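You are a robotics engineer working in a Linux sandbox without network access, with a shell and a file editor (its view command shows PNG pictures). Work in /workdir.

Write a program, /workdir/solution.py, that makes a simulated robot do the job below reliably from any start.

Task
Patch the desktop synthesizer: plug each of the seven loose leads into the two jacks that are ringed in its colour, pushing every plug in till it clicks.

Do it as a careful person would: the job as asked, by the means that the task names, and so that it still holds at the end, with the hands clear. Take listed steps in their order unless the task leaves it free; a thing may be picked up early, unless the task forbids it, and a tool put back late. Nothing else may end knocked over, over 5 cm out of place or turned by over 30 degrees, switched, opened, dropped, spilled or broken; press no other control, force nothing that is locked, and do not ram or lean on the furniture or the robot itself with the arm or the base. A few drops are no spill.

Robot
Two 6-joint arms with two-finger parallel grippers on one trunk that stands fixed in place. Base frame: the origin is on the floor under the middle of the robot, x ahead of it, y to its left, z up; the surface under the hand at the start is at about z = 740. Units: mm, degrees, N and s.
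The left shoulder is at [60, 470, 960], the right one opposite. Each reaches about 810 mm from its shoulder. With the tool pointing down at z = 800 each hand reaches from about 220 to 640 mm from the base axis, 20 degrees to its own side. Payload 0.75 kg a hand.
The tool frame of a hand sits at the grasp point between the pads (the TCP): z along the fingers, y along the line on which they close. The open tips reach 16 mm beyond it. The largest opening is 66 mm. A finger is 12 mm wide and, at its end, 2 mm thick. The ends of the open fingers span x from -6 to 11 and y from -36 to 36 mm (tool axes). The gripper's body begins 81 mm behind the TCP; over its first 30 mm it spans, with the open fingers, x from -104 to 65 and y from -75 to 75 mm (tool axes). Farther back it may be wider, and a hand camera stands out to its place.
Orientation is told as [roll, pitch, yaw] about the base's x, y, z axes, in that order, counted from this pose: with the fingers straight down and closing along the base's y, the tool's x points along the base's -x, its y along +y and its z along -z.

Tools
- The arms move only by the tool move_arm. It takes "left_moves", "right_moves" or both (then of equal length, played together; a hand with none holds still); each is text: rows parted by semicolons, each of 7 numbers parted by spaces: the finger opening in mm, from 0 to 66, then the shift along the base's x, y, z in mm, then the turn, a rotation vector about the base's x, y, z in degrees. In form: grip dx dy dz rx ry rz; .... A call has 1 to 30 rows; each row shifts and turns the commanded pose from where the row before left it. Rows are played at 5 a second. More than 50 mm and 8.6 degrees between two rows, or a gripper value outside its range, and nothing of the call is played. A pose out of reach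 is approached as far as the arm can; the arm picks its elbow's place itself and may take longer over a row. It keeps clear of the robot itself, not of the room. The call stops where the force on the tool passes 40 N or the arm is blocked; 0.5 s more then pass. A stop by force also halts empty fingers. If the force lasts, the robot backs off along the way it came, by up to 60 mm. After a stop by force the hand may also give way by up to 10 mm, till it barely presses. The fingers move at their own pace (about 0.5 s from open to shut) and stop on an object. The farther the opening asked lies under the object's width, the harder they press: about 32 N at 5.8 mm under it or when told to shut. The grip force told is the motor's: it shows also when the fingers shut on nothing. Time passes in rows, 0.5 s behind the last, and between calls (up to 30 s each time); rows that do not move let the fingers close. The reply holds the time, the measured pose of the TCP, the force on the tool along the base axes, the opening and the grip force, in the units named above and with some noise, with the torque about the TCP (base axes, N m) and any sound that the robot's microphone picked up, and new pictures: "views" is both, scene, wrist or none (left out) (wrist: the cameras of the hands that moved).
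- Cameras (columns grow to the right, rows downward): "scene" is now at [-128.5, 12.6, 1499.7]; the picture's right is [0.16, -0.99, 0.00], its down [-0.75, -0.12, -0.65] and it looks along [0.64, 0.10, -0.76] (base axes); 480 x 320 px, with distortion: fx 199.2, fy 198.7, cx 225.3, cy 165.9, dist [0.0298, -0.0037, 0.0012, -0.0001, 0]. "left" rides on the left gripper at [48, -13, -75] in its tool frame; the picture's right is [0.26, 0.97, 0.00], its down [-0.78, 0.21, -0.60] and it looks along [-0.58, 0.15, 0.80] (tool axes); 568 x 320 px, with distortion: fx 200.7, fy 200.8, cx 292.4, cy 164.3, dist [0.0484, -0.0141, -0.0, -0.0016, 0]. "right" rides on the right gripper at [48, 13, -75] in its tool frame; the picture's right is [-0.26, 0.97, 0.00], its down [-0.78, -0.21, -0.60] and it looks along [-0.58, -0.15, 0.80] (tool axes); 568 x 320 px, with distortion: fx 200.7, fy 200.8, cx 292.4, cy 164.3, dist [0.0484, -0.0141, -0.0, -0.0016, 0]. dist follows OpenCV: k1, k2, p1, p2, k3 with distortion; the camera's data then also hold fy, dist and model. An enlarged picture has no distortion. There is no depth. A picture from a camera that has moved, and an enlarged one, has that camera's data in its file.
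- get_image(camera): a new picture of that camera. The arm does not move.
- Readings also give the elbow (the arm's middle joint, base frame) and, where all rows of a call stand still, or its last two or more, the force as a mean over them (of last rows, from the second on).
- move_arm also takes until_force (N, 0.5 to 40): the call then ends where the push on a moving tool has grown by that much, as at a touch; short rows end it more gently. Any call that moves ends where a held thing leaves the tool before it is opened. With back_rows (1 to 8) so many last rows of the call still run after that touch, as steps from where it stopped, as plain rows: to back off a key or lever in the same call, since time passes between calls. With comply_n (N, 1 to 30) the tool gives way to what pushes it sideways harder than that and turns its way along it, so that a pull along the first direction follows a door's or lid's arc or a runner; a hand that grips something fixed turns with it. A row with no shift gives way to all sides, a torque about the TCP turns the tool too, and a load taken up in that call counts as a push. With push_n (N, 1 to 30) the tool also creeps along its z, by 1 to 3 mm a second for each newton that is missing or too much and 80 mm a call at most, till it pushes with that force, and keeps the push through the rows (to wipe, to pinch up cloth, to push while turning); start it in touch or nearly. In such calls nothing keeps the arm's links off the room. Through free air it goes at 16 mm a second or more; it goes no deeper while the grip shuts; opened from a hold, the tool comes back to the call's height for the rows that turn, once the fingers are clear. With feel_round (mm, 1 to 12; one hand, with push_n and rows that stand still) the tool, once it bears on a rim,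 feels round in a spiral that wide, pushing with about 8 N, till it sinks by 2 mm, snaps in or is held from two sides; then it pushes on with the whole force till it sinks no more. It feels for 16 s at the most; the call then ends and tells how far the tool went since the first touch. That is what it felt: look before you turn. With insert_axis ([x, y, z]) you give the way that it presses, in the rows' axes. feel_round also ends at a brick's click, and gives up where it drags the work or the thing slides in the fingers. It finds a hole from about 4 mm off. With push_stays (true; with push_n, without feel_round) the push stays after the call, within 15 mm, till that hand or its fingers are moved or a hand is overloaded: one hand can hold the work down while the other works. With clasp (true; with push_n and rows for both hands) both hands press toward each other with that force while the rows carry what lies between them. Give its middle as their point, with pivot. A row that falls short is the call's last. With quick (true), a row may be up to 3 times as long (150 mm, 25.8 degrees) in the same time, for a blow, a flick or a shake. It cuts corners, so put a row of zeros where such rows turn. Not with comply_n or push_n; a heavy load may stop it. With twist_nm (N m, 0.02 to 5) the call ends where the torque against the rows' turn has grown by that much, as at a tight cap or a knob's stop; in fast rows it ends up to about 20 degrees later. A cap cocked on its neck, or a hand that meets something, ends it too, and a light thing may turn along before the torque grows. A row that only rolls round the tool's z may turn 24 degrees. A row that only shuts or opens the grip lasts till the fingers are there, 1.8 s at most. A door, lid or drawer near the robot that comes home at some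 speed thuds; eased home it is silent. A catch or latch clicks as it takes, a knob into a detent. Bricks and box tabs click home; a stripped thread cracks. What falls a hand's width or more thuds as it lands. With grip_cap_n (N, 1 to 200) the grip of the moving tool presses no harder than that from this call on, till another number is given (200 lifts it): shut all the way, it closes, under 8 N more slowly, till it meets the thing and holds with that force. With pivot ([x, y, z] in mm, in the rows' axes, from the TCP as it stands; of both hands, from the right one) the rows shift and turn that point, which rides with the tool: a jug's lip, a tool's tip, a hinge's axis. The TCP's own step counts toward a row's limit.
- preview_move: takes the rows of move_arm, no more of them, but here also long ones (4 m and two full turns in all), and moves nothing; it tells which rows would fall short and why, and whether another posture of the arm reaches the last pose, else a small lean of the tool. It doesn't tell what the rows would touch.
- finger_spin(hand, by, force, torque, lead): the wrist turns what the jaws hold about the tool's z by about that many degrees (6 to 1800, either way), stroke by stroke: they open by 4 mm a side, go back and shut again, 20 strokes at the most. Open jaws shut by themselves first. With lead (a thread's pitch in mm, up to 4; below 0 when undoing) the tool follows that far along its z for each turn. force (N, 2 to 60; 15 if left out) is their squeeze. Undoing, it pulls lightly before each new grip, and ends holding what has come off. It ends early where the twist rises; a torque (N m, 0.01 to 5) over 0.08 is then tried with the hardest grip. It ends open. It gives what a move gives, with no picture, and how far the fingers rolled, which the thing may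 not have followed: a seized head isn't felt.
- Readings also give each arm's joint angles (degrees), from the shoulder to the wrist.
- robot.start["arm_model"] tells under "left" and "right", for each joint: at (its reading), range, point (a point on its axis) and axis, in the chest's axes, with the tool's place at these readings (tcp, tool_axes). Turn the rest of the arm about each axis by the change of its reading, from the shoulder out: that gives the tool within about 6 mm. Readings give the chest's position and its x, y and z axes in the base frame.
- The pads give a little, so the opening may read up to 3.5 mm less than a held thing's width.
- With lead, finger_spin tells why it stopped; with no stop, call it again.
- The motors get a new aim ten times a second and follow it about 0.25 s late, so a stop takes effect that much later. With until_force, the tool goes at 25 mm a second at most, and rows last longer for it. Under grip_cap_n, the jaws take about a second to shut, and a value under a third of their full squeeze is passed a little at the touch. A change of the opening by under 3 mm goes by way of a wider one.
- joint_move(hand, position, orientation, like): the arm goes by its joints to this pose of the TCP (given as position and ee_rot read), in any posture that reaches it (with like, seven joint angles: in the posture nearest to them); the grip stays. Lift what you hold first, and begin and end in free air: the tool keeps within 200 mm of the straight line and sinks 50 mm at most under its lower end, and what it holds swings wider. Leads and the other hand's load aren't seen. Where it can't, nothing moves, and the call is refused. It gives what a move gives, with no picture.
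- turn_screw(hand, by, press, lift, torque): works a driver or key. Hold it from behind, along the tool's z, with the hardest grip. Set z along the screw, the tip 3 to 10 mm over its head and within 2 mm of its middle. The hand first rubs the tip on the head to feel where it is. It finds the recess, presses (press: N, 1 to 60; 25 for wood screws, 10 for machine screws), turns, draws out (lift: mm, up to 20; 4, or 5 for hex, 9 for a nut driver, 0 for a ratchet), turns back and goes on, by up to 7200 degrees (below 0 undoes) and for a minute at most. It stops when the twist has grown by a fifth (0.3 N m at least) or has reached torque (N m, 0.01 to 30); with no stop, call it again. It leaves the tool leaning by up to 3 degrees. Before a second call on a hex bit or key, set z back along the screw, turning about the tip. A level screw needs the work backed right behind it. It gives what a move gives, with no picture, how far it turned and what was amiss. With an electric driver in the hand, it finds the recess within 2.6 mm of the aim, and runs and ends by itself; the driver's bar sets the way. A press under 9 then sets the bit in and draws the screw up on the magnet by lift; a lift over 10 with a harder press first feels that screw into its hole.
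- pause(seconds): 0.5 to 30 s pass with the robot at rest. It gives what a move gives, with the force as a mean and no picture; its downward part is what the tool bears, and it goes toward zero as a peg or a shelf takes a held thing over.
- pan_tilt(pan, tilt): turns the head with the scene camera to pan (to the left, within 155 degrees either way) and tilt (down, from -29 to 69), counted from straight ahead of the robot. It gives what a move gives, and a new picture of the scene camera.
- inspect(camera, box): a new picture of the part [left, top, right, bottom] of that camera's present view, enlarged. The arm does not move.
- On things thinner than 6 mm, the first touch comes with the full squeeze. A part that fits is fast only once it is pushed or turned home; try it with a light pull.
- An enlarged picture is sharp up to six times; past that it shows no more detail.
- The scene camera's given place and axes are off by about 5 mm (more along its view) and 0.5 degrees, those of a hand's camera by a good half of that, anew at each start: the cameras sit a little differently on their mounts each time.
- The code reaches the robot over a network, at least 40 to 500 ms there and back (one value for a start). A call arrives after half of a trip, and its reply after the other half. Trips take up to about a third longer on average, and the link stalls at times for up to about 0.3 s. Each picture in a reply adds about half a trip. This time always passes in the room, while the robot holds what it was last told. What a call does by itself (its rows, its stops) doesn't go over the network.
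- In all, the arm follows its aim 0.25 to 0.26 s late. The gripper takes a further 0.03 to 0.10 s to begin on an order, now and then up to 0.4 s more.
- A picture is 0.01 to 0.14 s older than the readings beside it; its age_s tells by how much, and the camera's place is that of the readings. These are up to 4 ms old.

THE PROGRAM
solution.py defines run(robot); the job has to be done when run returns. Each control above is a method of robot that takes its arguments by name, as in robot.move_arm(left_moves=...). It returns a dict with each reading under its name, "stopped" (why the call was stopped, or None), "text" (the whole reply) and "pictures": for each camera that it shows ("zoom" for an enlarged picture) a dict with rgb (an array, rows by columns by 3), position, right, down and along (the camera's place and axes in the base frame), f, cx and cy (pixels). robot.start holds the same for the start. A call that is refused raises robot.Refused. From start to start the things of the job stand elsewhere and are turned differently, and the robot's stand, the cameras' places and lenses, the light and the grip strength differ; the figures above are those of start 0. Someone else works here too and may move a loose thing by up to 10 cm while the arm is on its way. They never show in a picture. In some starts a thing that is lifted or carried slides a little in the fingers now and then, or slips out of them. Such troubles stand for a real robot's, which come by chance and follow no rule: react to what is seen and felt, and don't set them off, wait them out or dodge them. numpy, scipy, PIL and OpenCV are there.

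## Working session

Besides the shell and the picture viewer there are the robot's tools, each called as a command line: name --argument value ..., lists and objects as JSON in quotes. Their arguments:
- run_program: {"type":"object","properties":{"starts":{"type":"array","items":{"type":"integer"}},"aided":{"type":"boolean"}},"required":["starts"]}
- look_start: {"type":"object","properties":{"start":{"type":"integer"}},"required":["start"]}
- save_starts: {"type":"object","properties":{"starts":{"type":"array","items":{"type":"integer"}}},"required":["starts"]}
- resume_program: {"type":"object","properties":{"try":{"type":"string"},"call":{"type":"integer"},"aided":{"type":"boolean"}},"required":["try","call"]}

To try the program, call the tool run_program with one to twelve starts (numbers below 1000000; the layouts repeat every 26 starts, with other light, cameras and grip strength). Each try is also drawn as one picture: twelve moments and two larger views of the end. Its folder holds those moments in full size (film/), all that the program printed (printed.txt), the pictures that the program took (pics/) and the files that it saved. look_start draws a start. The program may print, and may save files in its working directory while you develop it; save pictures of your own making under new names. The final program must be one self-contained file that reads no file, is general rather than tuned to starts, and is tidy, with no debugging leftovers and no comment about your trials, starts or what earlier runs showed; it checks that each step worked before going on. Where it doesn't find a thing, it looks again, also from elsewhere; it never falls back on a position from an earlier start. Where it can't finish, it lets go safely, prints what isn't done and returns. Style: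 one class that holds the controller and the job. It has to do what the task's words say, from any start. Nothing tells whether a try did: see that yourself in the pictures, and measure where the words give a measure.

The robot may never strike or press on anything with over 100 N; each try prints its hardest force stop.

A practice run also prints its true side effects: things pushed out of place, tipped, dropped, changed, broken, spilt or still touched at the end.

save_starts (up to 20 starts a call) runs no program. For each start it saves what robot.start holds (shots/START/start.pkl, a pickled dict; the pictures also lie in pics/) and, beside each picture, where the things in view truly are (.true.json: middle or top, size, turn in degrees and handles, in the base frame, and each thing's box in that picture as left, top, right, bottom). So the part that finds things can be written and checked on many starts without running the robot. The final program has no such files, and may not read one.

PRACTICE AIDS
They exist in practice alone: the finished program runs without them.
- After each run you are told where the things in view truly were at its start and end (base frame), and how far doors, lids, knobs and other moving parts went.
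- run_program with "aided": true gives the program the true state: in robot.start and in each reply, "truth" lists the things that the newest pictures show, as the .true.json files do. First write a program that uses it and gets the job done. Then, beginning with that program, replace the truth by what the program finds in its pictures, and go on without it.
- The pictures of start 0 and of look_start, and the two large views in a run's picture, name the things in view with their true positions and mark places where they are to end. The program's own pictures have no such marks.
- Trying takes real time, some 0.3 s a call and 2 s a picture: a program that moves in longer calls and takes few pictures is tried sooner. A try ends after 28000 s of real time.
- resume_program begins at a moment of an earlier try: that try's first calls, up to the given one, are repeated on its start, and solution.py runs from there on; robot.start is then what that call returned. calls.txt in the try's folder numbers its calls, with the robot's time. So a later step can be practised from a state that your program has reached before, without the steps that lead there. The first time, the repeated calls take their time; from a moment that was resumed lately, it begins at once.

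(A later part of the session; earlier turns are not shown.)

```bash
cd /workdir && cp -r src tmp/src_v3 && wc -l src/* && cat src/a_math.py src/b_kin.py
```

```text
  143 src/a_math.py
  139 src/b_kin.py
  313 src/c_see.py
  591 src/d_job.py
   48 src/z_dev.py
 1234 total
import collections
import itertools

import cv2
import numpy as np
from scipy.optimize import least_squares
from scipy.spatial.transform import Rotation

# The robot.
HANDS = ('left', 'right')
SHOULDER = {'left': np.array([60., 470., 960.]), 'right': np.array([60., -470., 960.])}
JOINT_SIGNS = {'left': np.array([-1, 1, 1, -1, 1, -1]), 'right': np.ones(6)}
TOOL_DOWN = np.diag([-1., 1., -1.])
UPPER_ARM, UPPER_ARM_ANGLE = np.hypot(300, 59.55), np.degrees(np.arctan2(59.55, 300))
FOREARM, HAND_LENGTH = 300., 199.7
FRICTION = np.array([0.33, 0.56, 0.42, 0.04, 0.08, 0.2])  # degrees that a moving joint trails its command
TRIM = np.array([0.6, 0.8, 0.8, 3., 1., 3.])  # and by how much that may vary
STIFFNESS = np.array([75., 255., 215., 16., 70., 10.])  # N m per radian
STAND_FRONT, STAND_TOP = 176., 835.
TABLE = 740.
AHEAD, UP = np.eye(3)[::2]
WORKSPACE = np.array([[200., -730.], [690., 590.]])

# The synthesizer, about the middle of its jacks: x toward the knobs, y to the left.
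PANEL_HEIGHT = 43.
JACKS = np.array([[-21. + 42 * row, 120. - 30 * col, 0.] for row in (0, 1) for col in range(9)])
RING = 12.
HUES = {'red': 2, 'orange': 25, 'yellow': 50, 'green': 128, 'blue': 222, 'purple': 278}
BOUNCE_HUE = 4.  # light thrown back by the wood shifts warm colours this far toward red

# A plug, along its axis from the middle of its body.
TIP, FRONT, GRIP, REAR, TAIL = 26., 12., -6., -13., -21.
PLUG_RADIUS, PIN_RADIUS, TIP_RADIUS = 5.2, 1.6, 0.8
HEXAGON = np.array([(0, 6 * np.cos(a), 6 * np.sin(a)) for a in np.radians(np.arange(0, 360, 60))])
# Its outline: place along the axis, radius, share of the radius to the side, and which end (0 for the flanks).
OUTLINE = np.array([(along, radius, side, 0) for side in (-1, 1) for along, radius in
                    [(a, 5.75) for a in np.linspace(-11, 10, 8)] + [(-16, 3.5), (-18, 3.2), (-20, 2.9), (-24, 1.8)]]
                   + [(FRONT, 5.6, side, 1) for side in np.linspace(-0.7, 0.7, 8)]
                   + [(REAR, 5.6, side, -1) for side in (-0.9, -0.8, 0.8, 0.9)])
LEAD_HANG = 355.  # from the grip on one plug to the tip of the other
SLACK = 215.  # a lying plug this near to its mate's jack is not dragged

# Ways to take a lying plug: tilt toward its pin, roll of the hand, lean about its axis, and skew that shutting takes out.
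MOVING = np.array(list(itertools.product((-35, -25, -15, 0, 15, 25, 35), (0, 180), (0, -12, 12), (0,))), float)
PLUGGING = np.array(list(itertools.product((30, 35, 40, 44), (180,), (0, -12, 12), range(-36, 37, 12))), float)
AZIMUTHS = np.arange(-100, 101, 5.)  # of the fingers over the panel

Plug = collections.namedtuple('Plug', 'middle yaw')


class Trouble(Exception):
    """A step has not worked."""


def turn(axis, degrees):
    """Rotation matrices about the x (0), y (1) or z (2) axis."""
    a = np.radians(degrees)
    R = np.zeros(np.shape(a) + (3, 3))
    i, j = (axis + 1) % 3, (axis + 2) % 3
    R[..., axis, axis] = 1
    R[..., i, i] = R[..., j, j] = np.cos(a)
    R[..., j, i] = np.sin(a)
    R[..., i, j] = -np.sin(a)
    return R


def rotvec(R):
    return np.degrees(Rotation.from_matrix(R).as_rotvec())


def rotmat(vector):
    return Rotation.from_rotvec(np.radians(vector)).as_matrix()


def wrap(degrees):
    return (np.asarray(degrees) + 180) % 360 - 180


def norm(v):
    return np.linalg.norm(v, axis=-1)


def heading(degrees):
    return turn(2, degrees)[..., 0]


def bearing(v):
    return np.degrees(np.arctan2(v[..., 1], v[..., 0]))


def ramp(x, low, high):
    return np.clip((x - low) / (high - low), 0, 1)


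def circle(radius, count):
    return radius * heading(np.arange(count) * 360 / count)


def camera_axes(picture):
    u, _, v = np.linalg.svd(np.array([picture['right'], picture['down'], picture['along']], float).T)
    return u @ v


def pixels(picture, Q):
    """Pixel coordinates of points given in the camera's frame."""
    depth = np.maximum(Q[..., 2], 1)
    x, y = Q[..., 0] / depth, Q[..., 1] / depth
    if 'dist' in picture:
        k1, k2, p1, p2, k3 = picture['dist']
        r = np.minimum(x * x + y * y, 3.2)
        g = 1 + r * (k1 + r * (k2 + r * k3))
        x, y = x * g + 2 * p1 * x * y + p2 * (r + 2 * x * x), y * g + p1 * (r + 2 * y * y) + 2 * p2 * x * y
    return np.stack([picture['cx'] + picture['f'] * x, picture['cy'] + picture.get('fy', picture['f']) * y], -1)


def project(picture, P):
    return pixels(picture, (P - picture['position']) @ camera_axes(picture))


def in_view(picture, uv):
    return ((uv >= 0) & (uv <= np.array(picture['rgb'].shape[1::-1]) - 1)).all(-1)


def sample(image, uv):
    """Bilinear values of an image at pixel coordinates; zero outside."""
    flat = uv.reshape(-1, uv.shape[-2], 2).astype(np.float32)
    return cv2.remap(image, flat, None, cv2.INTER_LINEAR).reshape(uv.shape[:-1] + image.shape[2:])


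def plan_grid(low, high, step, z):
    """Points of a level plane, rows along x and columns along y."""
    X, Y = np.meshgrid(np.arange(low[0], high[0], step), np.arange(low[1], high[1], step), indexing='ij')
    return np.stack([X, Y, np.full_like(X, z)], -1)


def plan_view(pictures, P):
    """What the pictures show at these points; later pictures cover earlier ones."""
    view = np.zeros(P.shape, np.float32)
    for picture in pictures:
        uv = project(picture, P)
        seen = in_view(picture, uv)
        view[seen] = sample(picture['rgb'], uv)[seen]
    return view


def forward(hand, q):
    """Tool position and axes for joint angles (waist, shoulder, elbow, forearm roll, pitch, roll)."""
    R = turn(2, q[..., 0])
    p = SHOULDER[hand] + (R @ turn(1, q[..., 1] + UPPER_ARM_ANGLE))[..., 2] * UPPER_ARM
    R = R @ turn(1, q[..., 1] + q[..., 2])
    p = p + R[..., 2] * FOREARM
    R = R @ wrist_axes(q[..., 3:])
    return p + R[..., 2] * HAND_LENGTH, R


def wrist_axes(wrist):
    return turn(2, wrist[..., 0]) @ turn(1, wrist[..., 1]) @ turn(2, wrist[..., 2])


def arm_angles(hand, position, point):
    """Waist, shoulder and elbow that bring a point of the forearm's frame nearest to a position."""
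    w = position - SHOULDER[hand]
    radius = np.sqrt(np.maximum(norm(w[..., :2]) ** 2 - point[..., 1] ** 2, 1))
    length = np.hypot(point[..., 0], point[..., 2])
    bend = np.arccos(np.clip((radius ** 2 + w[..., 2] ** 2 - UPPER_ARM ** 2 - length ** 2) / (2 * UPPER_ARM * length), -1, 1))
    lean = np.arctan2(radius, w[..., 2]) - np.arctan2(length * np.sin(bend), UPPER_ARM + length * np.cos(bend))
    return np.stack([bearing(w) - np.degrees(np.arctan2(point[..., 1], radius)), np.degrees(lean) - UPPER_ARM_ANGLE,
                     np.degrees(bend - np.arctan2(point[..., 0], point[..., 2])) + UPPER_ARM_ANGLE], -1)


def inverse(hand, p, R):
    """Joint angles for a tool pose, with the elbow up and a positive wrist pitch."""
    arm = arm_angles(hand, p - R[..., 2] * HAND_LENGTH, UP * FOREARM)
    M = np.swapaxes(turn(2, arm[..., 0]) @ turn(1, arm[..., 1] + arm[..., 2]), -1, -2) @ R
    wrist = [bearing(M[..., 2]), np.degrees(np.arccos(np.clip(M[..., 2, 2], -1, 1))),
             np.degrees(np.arctan2(M[..., 2, 1], -M[..., 2, 0]))]
    return np.concatenate([arm, np.stack(wrist, -1)], -1)


def steer(hand, point, position, wrist):
    """Joint angles that bring a point of the tool to a position with the wrist's angles given."""
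    offset = UP * FOREARM + wrist_axes(wrist) @ (UP * HAND_LENGTH + point)
    return np.concatenate([arm_angles(hand, position, offset), wrist], -1)


def sag(q):
    """What has to be added to joint angles so that the soft joints come to rest there."""
    forearm = turn(1, q[1] + q[2])
    moment = np.cross(UP, (forearm @ wrist_axes(q[3:]))[:, 2])
    upper, lower = np.sin(np.radians(q[1] + UPPER_ARM_ANGLE)), forearm[0, 2]
    return -np.array([0, 0.25 * upper + 0.85 * lower + 0.27 * moment[1], 0.66 * lower,
                      moment @ forearm[:, 2], 0.32 * moment @ (forearm @ turn(2, q[3]))[:, 1], 0])


def strain(q):
    """Cost of a posture: it rises toward the joints' ends and the straight wrist, and is infinite past them."""
    parts = np.stack([ramp(q[..., 1], 60, 68.5), ramp(q[..., 2], 55, 34), ramp(q[..., 2], 150, 165),
                      ramp(abs(q[..., 3]), 145, 165), ramp(q[..., 4], 27, 13), ramp(q[..., 4], 100, 118),
                      ramp(abs(q[..., 5]), 150, 166)])
    return np.where(parts.max(0) < 1, (parts ** 2).sum(0), np.inf)


def tool_axes(azimuth, tilt, roll, lean=0.):
    """Fingers tilted from straight down toward the azimuth; at roll 0 the hand camera is underneath."""
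    return turn(2, azimuth) @ turn(0, lean) @ turn(1, 180 - np.asarray(tilt)) @ turn(2, roll)


def grip_point(R):
    """Where a lying plug's axis crosses the pads when the fingertips touch the table with these axes."""
    rise = R[..., 2, 0]
    return np.stack([3.6 - 3.3 * rise, 0 * rise, 11 + 1.3 * abs(rise)], -1)


def holding(tilt, roll):
    """A plug's axes and middle in tool axes, once it is picked up with this tilt and roll."""
    R = tool_axes(0., tilt, roll)
    return np.swapaxes(R, -1, -2), grip_point(R) - GRIP * R[..., 0, :]


def lying(yaw, lean=0.):
    return turn(2, yaw) @ turn(0, lean)


def standing(azimuth):
    """Axes of a plug with its pin down and the fingers pointing toward the azimuth."""
    return turn(2, azimuth + 180) @ turn(1, 90.)


def tool_pose(held, middle, axes):
    """The tool's pose that gives a held plug this middle and these axes."""
    R = axes @ np.swapaxes(held[0], -1, -2)
    return middle - (R @ held[1][..., None])[..., 0], R


def grasp_pose(middle, yaw, grasp):
    """The tool's pose with the open fingers round a lying plug."""
    tilt, roll, lean, skew = grasp.T
    return tool_pose(holding(tilt, roll), middle + GRIP * (heading(yaw) - heading(yaw + skew)), lying(yaw + skew, lean))


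def finger_points(gap):
    """Corners of both fingers' cross-sections from the tip back, in tool axes."""
    sections = (((-1.3, 8.5), 1.2, 16), ((-4.6, 10.5), 6, 6), ((-8, 12.5), 11.3, -5), ((-14, 17), 14, -16),
                ((-21, 22), 18, -28), ((-28, 28), 22, -42), ((-18, 18), 22, -70))
    return np.array([[(x, side * (gap / 2 + y), z) for xs, thickness, z in sections for x in xs for y in (0, thickness)]
                     for side in (-1, 1)])


def hand_points(gap):
    """Points on the outline of the fingers, the gripper, its cameras and the wrist, in tool axes."""
    bar = [(x, y, z) for x in (-16, 16) for z in (-76, -100) for y in (-75, -50, 50, 75)]
    body = [(x, y, z) for y in (-21, 0, 21) for x, z in ((-104, -95), (-106, -112), (-82, -102), (-60, -108), (-80, -135),
                                                          (48, -72), (65, -81), (60, -100), (-30, -150), (30, -150))]
    return np.vstack([*finger_points(gap), bar, body])


def pose_cost(hand, p, R, gap, boxes):
    """Cost of tool poses: the posture's strain and the hand's nearness to the table and to boxes (axes, origin, low, high)."""
    cost = strain(inverse(hand, p, R))
    reached = np.isfinite(cost)
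    points = hand_points(gap)
    P = p[reached][:, None] + points @ np.swapaxes(R[reached], -1, -2)
    room = np.where(points[:, 2] < -20, P[..., 2] - TABLE, np.inf)
    for axes, origin, low, high in boxes:
        Q = (P - origin) @ axes
        outside = np.maximum(low - Q, Q - high)
        room = np.minimum(room, norm(np.maximum(outside, 0)) + np.minimum(outside.max(-1), 0))
    margin = 2 + 0.06 * norm(points - [4, 0, 16])
    cost[reached] += (np.maximum(8 - (room - margin).min(-1), 0) / 8) ** 2
    return cost


def paced(hand, path, speed):
    """Rows along a dense joint path, at most speed mm apart, that start and end gently."""
    p, R = forward(hand, path)
    steps = np.max([norm(np.diff(p, axis=0)) / speed, norm(rotvec(R[1:] @ np.swapaxes(R[:-1], 1, 2))) / 8,
                    abs(np.diff(path, axis=0)).max(1) / 11], 0)
    done = np.r_[0, np.cumsum(steps + 1e-9)]
    k = np.arange(int(np.ceil(done[-1] + 1.1)))
    share = np.minimum(np.minimum(0.6 * (k + 1), 0.3 + 0.45 * k[::-1]), 1)
    marks = np.cumsum(share) / share.sum() * done[-1]
    return np.stack([np.interp(marks, done, joint) for joint in path.T], -1)
```

```bash
cd /workdir && cat src/c_see.py
```

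```text
def unit(v):
    return v / np.maximum(norm(v), 1e-6)[..., None]


def hsv(rgb):
    rgb = np.asarray(rgb, np.float32)
    out = cv2.cvtColor(rgb.reshape(-1, 1, 3), cv2.COLOR_RGB2HSV).reshape(rgb.shape)
    return out[..., 0], out[..., 1], out[..., 2]


def table_colour(rgb, guess):
    """The commonest colour near the guess."""
    flat = rgb.reshape(-1, 3)[::7].astype(float)
    for tolerance in (8, 5, 4):
        near = flat[(unit(flat) @ unit(guess) > np.cos(np.radians(tolerance))) & (norm(flat) > 0.4 * norm(guess))]
        if len(near) > len(flat) / 20:
            guess = np.median(near, 0)
    return guess


def hue_window(hue, own, others):
    """One at the own hue, falling to zero about halfway to the nearest other hue on either side."""
    gaps = (np.array(others) - own) % 360
    offset = wrap(hue - own)
    return ramp(np.where(offset > 0, offset / min(gaps.min(), 75), -offset / min(360 - gaps.max(), 75)), 0.62, 0.36)


def lead_map(rgb, palette, name):
    """Three channels for a view of the table: the lead's colour, the grey of a pin, and how pale things are."""
    cast = table_colour(rgb, palette['table']) / palette['table']
    hue, saturation, value = hsv(cv2.GaussianBlur(rgb.astype(np.float32), (0, 0), 0.7))
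    known = {key: hsv(colour * cast) for key, colour in palette.items()}
    hues = {key: h - BOUNCE_HUE * (key in ('orange', 'yellow')) for key, (h, _, _) in known.items() if key != 'white'}
    grey = ramp(saturation / known['table'][1], 0.85, 0.6)
    light = value / known[name][2]
    if name == 'white':
        colour = ramp(saturation / known['table'][1], 0.75, 0.55) * ramp(light, 0.33, 0.47)
    else:
        least = 0.3 if name == 'orange' else 0.08
        colour = hue_window(hue, hues.pop(name), list(hues.values()))
        colour *= ramp(saturation / known[name][1], 0.35, 0.55) * ramp(light, least, 1.6 * least)
    return np.dstack([colour, grey, 1 - saturation / known['table'][1]]).astype(np.float32)


def patch(along, across):
    return np.array([[a, b, 0.] for a in along for b in across])


def plug_likeness(look, centres, yaws):
    """Scores lying plugs: a thick body with free sides, a cable at one end and a pin at the other."""
    def at(along, across, channel=0):
        return look(centres[:, None] + patch(along, across) @ np.swapaxes(turn(2, yaws), -1, -2))[..., channel]

    length = (-10, -5, 0, 5, 10)
    body = at(length, (-3.5, 0, 3.5)).mean(1) ** 2 * (1 - at(length, (-10, 10)).mean(1))
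    neck = at((-15, -18, -21), (0,)).mean(1) * (1 - at((-19, -22), (-7, 7)).mean(1))
    nose = (1 - at((19, 22), (-5, 5)).mean(1)) * (1 - 0.7 * at((31, 35), (-1.5, 1.5)).mean(1))
    pin = np.clip(1.5 * at((18, 20, 22), (0,), 1).mean(1) - at((19, 22), (-5, 5), 1).mean(1), 0, 1)
    cable = at((-25, -29, -33, -37), np.arange(-9, 9.1, 1.5)).reshape(len(centres), 4, -1)
    cable = np.minimum(1.5 * (cable.max(2) - cable.mean(2)), 1).mean(1)
    return body * nose * (0.4 + 0.6 * neck) * (0.4 + 0.6 * cable) * (0.5 + 0.5 * pin)


def find_plugs(maps, P):
    """Lying plugs in a 1 mm plan view of one colour: (score, middle of the body, heading of the pin), best first."""
    thick = cv2.GaussianBlur(maps[..., 0], (0, 0), 3)
    thick *= thick - cv2.GaussianBlur(maps[..., 0], (0, 0), 9) > 0.2
    seeds = P[::2, ::2][thick[::2, ::2] > 0.6]
    if not len(seeds):
        return []
    seeds = seeds[::len(seeds) // 900 + 1]
    centres, yaws = np.repeat(seeds, 36, 0), np.tile(np.arange(36) * 10., len(seeds))
    scores = plug_likeness(lambda Q: sample(maps, (Q - P[0, 0])[..., 1::-1]), centres, yaws)
    found = []
    while scores.max() > 0.3:
        near = norm(centres - centres[scores.argmax()]) < 17
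        weight = np.clip(scores - 0.85 * scores.max(), 0, None) * near * (abs(wrap(yaws - yaws[scores.argmax()])) < 45)
        found.append((scores.max(), weight @ centres / weight.sum(), bearing(weight @ heading(yaws))))
        scores[near] = 0
    return found


def climb(score, spread, counts):
    """The change with the best score, by random search under a Gaussian prior."""
    random, mean, covariance = np.random.default_rng(0), np.zeros(len(spread)), np.diag(spread ** 2)
    for count in counts:
        changes = random.multivariate_normal(mean, covariance, count)
        best = changes[np.argsort(0.5 * ((changes / spread) ** 2).sum(1) - score(changes))[:50]]
        mean, covariance = best.mean(0), np.cov(best.T) * 1.5 + np.diag((spread * 0.015) ** 2)
    return mean


def plug_rim(eye, middles, pins, swell, margin):
    """Points just inside and just outside the outline of plugs (rows) as seen from the eye."""
    along, radius, across, ahead = OUTLINE.T
    radius = radius + swell[:, None] * (radius > 5)
    centres = middles[:, None] + along[:, None] * pins[:, None]
    sight = unit(centres - eye)
    side = unit(np.cross(pins[:, None], sight))
    onward = np.cross(sight, side) * ahead[:, None]
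    bulge = abs((sight * pins[:, None]).sum(-1)) * np.sqrt(1 - across ** 2)
    rim = centres + radius[..., None] * (side * across[:, None] + onward * bulge[..., None])
    outward = np.where(ahead[:, None] == 0, side * across[:, None], onward)
    return rim - margin * outward, rim + margin * outward


def fit_plug(picture, colour, shown, axes, middle, spread):
    """Fits a plug's outline to a map of its colour, where that is not hidden.

    spread: along, across and up in mm, pitch and yaw in degrees. Gives its axes, its middle and the agreement.
    """
    def moved(changes):
        return axes @ turn(2, changes[..., 4]) @ turn(1, changes[..., 3]), middle + changes[..., :3] @ axes.T

    def agreement(changes):
        R, middles = moved(changes)
        inner, outer = (sample(image, project(picture, P))
                        for P in plug_rim(picture['position'], middles, R[..., 0], changes[:, 5], margin))
        weight = inner[..., 1] * outer[..., 1]
        return (weight * (inner[..., 0] - outer[..., 0])).sum(1), weight.sum(1)

    spread, found = np.r_[spread, 0.25], np.zeros(6)
    for margin, counts in ((1.8, (2000, 1000, 500, 500)), (0.7, (500,) * 7)):
        blur = 0.7 * margin * picture['f'] / norm(middle - picture['position'])
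        image = np.dstack([cv2.GaussianBlur(colour, (0, 0), blur), shown])
        narrow = np.minimum(spread, [1.5, 1.5, 4, 8, 4, 1]) if margin < 1 else spread
        found = found + climb(lambda changes: 3 * agreement(found + changes)[0], narrow, counts)
    (total,), (weight,) = agreement(found[None])
    return *moved(found), total / max(weight, 10) / 0.85


def plug_edges(eye):
    """The edges of a plug that show from an eye, in its own axes: points, directions, and body (0), pin (1) or tip (2)."""
    sides = np.roll(HEXAGON, -1, 0) - HEXAGON
    facing = unit(HEXAGON + sides / 2) @ eye > PLUG_RADIUS
    rows = []
    for k, (corner, side) in enumerate(zip(HEXAGON, sides)):
        if facing[k] or facing[k - 1]:
            rows += [(*corner + along * AHEAD, *AHEAD, 0) for along in np.arange(-10, 11.5, 1.5)]
        if facing[k] != (eye[0] > FRONT):
            rows += [(*corner + share * side + FRONT * AHEAD, *side / 6, 0) for share in np.linspace(0.12, 0.88, 7)]
    across = unit(np.cross(AHEAD, eye))
    end = TIP * AHEAD + TIP_RADIUS * unit(eye * [0, 1, 1]) * np.sign(TIP - eye[0])
    rows += [(*along * AHEAD + radius * across, *AHEAD, 1) for along in range(18, 24) for radius in (-PIN_RADIUS, PIN_RADIUS)]
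    rows += [(*end + aside * across, *across, 2) for aside in np.linspace(-0.3, 0.3, 7)]
    rows = np.array(rows)
    return rows[:, :3], rows[:, 3:6], rows[:, 6].astype(int)


def seek_edges(picture, images, axes, middle, reach):
    """A plug's edges that show within reach of where they are expected: points, kinds, normals and pixels."""
    points, directions, kinds = plug_edges((picture['position'] - middle) @ axes)
    uv, onward, core = (project(picture, middle + P @ axes.T)
                        for P in (points, points + 0.1 * directions, points * AHEAD - (directions[:, :1] == 0) * AHEAD))
    along = unit(onward - uv)
    normals = along[:, ::-1] * [1, -1]
    normals *= np.sign(((uv - core) * normals).sum(1))[:, None]
    steps = np.linspace(-1, 1, 41) * np.where(kinds == 2, 2.5, reach)[:, None] * picture['f'] / norm(middle - picture['position'])
    profiles = np.mean([sample(images, (uv + k * along)[:, None] + steps[..., None] * normals[:, None]) for k in (-1, 0, 1)], 0)
    slopes = np.gradient(profiles[..., :4], axis=1) / np.diff(steps)[:, :1, None]
    strength = cv2.GaussianBlur(np.where(kinds[:, None] > 0, -100 * slopes[..., 3], norm(slopes[..., :3])), (9, 1), 1.5)
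    peaks, heights = strength.argmax(1), strength.max(1)
    weights = np.clip(strength - 0.6 * heights[:, None], 1e-9, None) * (abs(np.arange(41) - peaks[:, None]) < 10)
    seen = uv + normals * ((weights * steps).sum(1) / weights.sum(1))[:, None]
    good = (heights > 2.5) & (abs(peaks - 20) < 17) & (profiles[..., 4].min(1) > 0.9)
    return points[good], kinds[good], normals[good], seen[good]


def gauge_plug(picture, pale, shown, axes, middle, spread):
    """The exact pose of a near plug from its edges: how many of them agree, its axes and its middle."""
    def moved(x):
        return axes @ turn(2, x[4]) @ turn(1, x[3]) @ turn(0, x[5]), middle + axes @ x[:3]

    def residuals(x):
        R, centre = moved(x)
        off = ((project(picture, centre + points @ R.T) - seen) * normals).sum(1)
        return np.r_[off / np.array([0.12, 0.2, 0.12])[kinds] * norm(middle - picture['position']) / picture['f'], x / spread]

    images, found = np.dstack([cv2.GaussianBlur(picture['rgb'].astype(np.float32), (0, 0), 0.6), pale, shown]), np.zeros(6)
    for reach in (1.4, 1., 0.7):
        points, kinds, normals, seen = seek_edges(picture, images, *moved(found), reach)
        fit = least_squares(residuals, found, loss='cauchy', f_scale=1.5 + 6 * (reach > 1), max_nfev=12)
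        found = fit.x
    return np.exp(-fit.fun[:-6] ** 2 / 2).sum(), *moved(found)


def match_plug(picture, pale, shown, axes, middle, pitch):
    """The best gauging of a plug whose roll is unknown and whose pitch is known only to so many degrees."""
    return max((gauge_plug(picture, pale, shown, axes @ turn(1, tilt) @ turn(0, roll), middle, (3, 2, 4, pitch, 3, 20))
                for roll in range(-20, 40, 10) for tilt in (0, pitch)), key=lambda fit: fit[0])


def finger_mask(picture, fingers):
    """One where a picture is not covered by these fingers (sets of corners)."""
    shown = np.ones(picture['rgb'].shape[:2], np.float32)
    for corners in fingers:
        hull = cv2.convexHull(np.round(project(picture, corners)).astype(np.int32))
        cv2.fillConvexPoly(shown, hull, 0)
        cv2.polylines(shown, [hull], True, 0, int(2 * picture['f'] / norm(corners[0] - picture['position'])) + 1)
    return shown


def find_grid(pictures):
    """The pose of the field of jacks, as bright discs on a dark panel, and how well it shows."""
    step, pad = 2., 70
    P = plan_grid(WORKSPACE[0], WORKSPACE[1], step, TABLE + PANEL_HEIGHT)
    radius = np.hypot(*np.mgrid[-9:10, -9:10]) * step
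    inner, outer = radius < RING - 1, (radius > RING + 1) & (radius < RING + 5)
    discs = cv2.filter2D(np.log(plan_view(pictures, P).max(2) + 20), -1, inner / inner.sum() - outer / outer.sum())
    rows, columns = discs.shape
    discs = np.pad(np.clip(discs, -1, 0.5), pad)
    best = (-np.inf, None)
    for yaw in np.arange(-45, 45.1, 1.5):
        offsets = np.round(JACKS @ turn(2, yaw).T / step).astype(int) + pad
        score = sum(discs[i:i + rows, j:j + columns] for i, j, _ in offsets)
        if score.max() > best[0]:
            best = (score.max(), (turn(2, yaw), P[np.unravel_index(score.argmax(), score.shape)]))
    return best[1], best[0] / len(JACKS)


def ring_maps(rgb, palette):
    """For a view of the panel: a map of each ring colour and of the dark ground."""
    hue, saturation, value = hsv(cv2.GaussianBlur(rgb.astype(np.float32), (0, 0), 0.7))
    known = {name: hsv(colour) for name, colour in palette.items() if name != 'table'}
    light = value / np.median([v for _, _, v in known.values()])
    maps = {'dark': ramp(light, 0.55, 0.4) * ramp(saturation, 0.55, 0.4)}
    for name, (h, s, _) in known.items():
        if name == 'white':
            maps[name] = ramp(saturation, 0.42, 0.3) * ramp(light, 0.42, 0.6)
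        else:
            others = [other[0] for key, other in known.items() if key not in (name, 'white')]
            maps[name] = hue_window(hue, h, others) * ramp(saturation / s, 0.45, 0.65) * ramp(light, 0.12, 0.22)
    return {name: m.astype(np.float32) for name, m in maps.items()}


def nudged(pose, change, pivot):
    """A pose after shifts and turns (six numbers each) about a pivot."""
    R = rotmat(change[..., 3:])
    return R @ pose[0], R @ (pose[1] - pivot) + pivot + change[..., :3]


def seek_rings(picture, maps, rings, pose, pivot, spread):
    """A rough pose of the panel by random search about a guess."""
    names = list(maps)
    stack = np.stack([np.pad(maps[name], 1) for name in names])
    points = np.vstack([JACKS[jack] + circle(r, 8) for jack in rings for r in (RING - 3, RING + 2.3)])
    layers = np.repeat([names.index(key) for name in rings.values() for key in (name, 'dark')], 8)
    weights = np.tile(np.repeat([1, 0.3], 8), len(rings))

    def score(changes):
        R, t = nudged(pose, changes, pivot)
        uv = project(picture, points @ np.swapaxes(R, 1, 2) + t[:, None])
        u, v = (np.clip(uv[..., k] + 1.5, 0, stack.shape[2 - k] - 1).astype(int) for k in (0, 1))
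        return stack[layers, v, u] @ weights

    return nudged(pose, climb(score, spread, (2500, 2000) + (600,) * 7), pivot)


def ring_edges(picture, maps, rings, pose, reach):
    """Where the rings' outer edges show: their jacks, outward directions and pixels."""
    value, outward = picture['rgb'].max(2).astype(np.float32), circle(1, 48)
    radii, found = RING + np.linspace(-reach - 0.8, reach + 0.8, 41), []
    for jack, name in rings.items():
        uv = project(picture, (JACKS[jack] + outward[:, None] * radii[:, None]) @ pose[0].T + pose[1])
        inside, dark = sample(maps[name], uv), sample(maps['dark'], uv)
        fall = cv2.GaussianBlur(-np.diff(sample(value, uv)), (7, 1), 1.5)
        for k in np.flatnonzero(in_view(picture, uv).all(1)):
            m = fall[k, 4:-4].argmax() + 4
            if min(inside[k, :m].max(), dark[k, m + 1:].max()) > 0.7 and fall[k, m] > 0:
                weight = np.clip(fall[k, m - 4:m + 5] - 0.4 * fall[k, m], 0, None)
                at = m + 0.5 + weight @ np.arange(-4, 5) / weight.sum()
                found.append([*JACKS[jack], *outward[k], *(np.interp(at, np.arange(41), side) for side in uv[k].T)])
    return np.split(np.array(found).reshape(-1, 8), [3, 6], 1)


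def fit_rings(picture, maps, rings, pose, pivot, spread):
    """The exact pose of the panel from its rings' edges, and how many edge points agree with it."""
    for reach in (2.5, 1.2):
        centres, outward, seen = ring_edges(picture, maps, rings, pose, reach)
        if len(seen) < 25:
            return pose, 0
        ahead, behind = (project(picture, (centres + RING * outward + side * np.cross(UP, outward)) @ pose[0].T + pose[1])
                         for side in (0.1, -0.1))
        normals = unit(ahead - behind)[:, ::-1] * [1, -1]

        def residuals(x):
            R, t = nudged(pose, x[:6], pivot)
            off = project(picture, (centres + (RING + x[6]) * outward) @ R.T + t) - seen
            return np.r_[(off * normals).sum(1), 0.5 * x[:6] / spread, 2 * x[6]]

        fit = least_squares(residuals, np.zeros(7), loss='cauchy', f_scale=0.7, max_nfev=20)
        pose = nudged(pose, fit.x[:6], pivot)
    return pose, int((abs(fit.fun[:-7]) < 1).sum())


def sight_finger(picture, corners):
    """The direction in which a dark fingertip's upper corner truly shows, or None if it does not stand out."""
    half = int(0.07 * picture['f'])
    outline = project(picture, corners)
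    corner = np.round(outline[2])
    drawn = np.zeros((2 * half + 1,) * 2, np.uint8)
    cv2.fillConvexPoly(drawn, cv2.convexHull(np.round((outline - corner + half) * 16).astype(np.int32)), 255, cv2.LINE_AA, 4)
    window = cv2.getRectSubPix(picture['rgb'].max(2).astype(np.float32), (4 * half + 1,) * 2, tuple(corner))
    low, high = np.percentile(window, (8, 70))
    dark = ramp((window - low) / max(high - low, 1), 0.7, 0.3).astype(np.float32)
    likeness = cv2.matchTemplate(dark, drawn.astype(np.float32), cv2.TM_CCOEFF_NORMED)
    if likeness.max() < 0.97:
        return None
    weight = np.clip(likeness - likeness.max() + 0.02, 0, None)
    u, v = outline[2] + (np.indices(weight.shape)[::-1] * weight).sum((1, 2)) / weight.sum() - half
    return camera_axes(picture) @ unit(np.array([u - picture['cx'], v - picture['cy'], picture['f']]))
```

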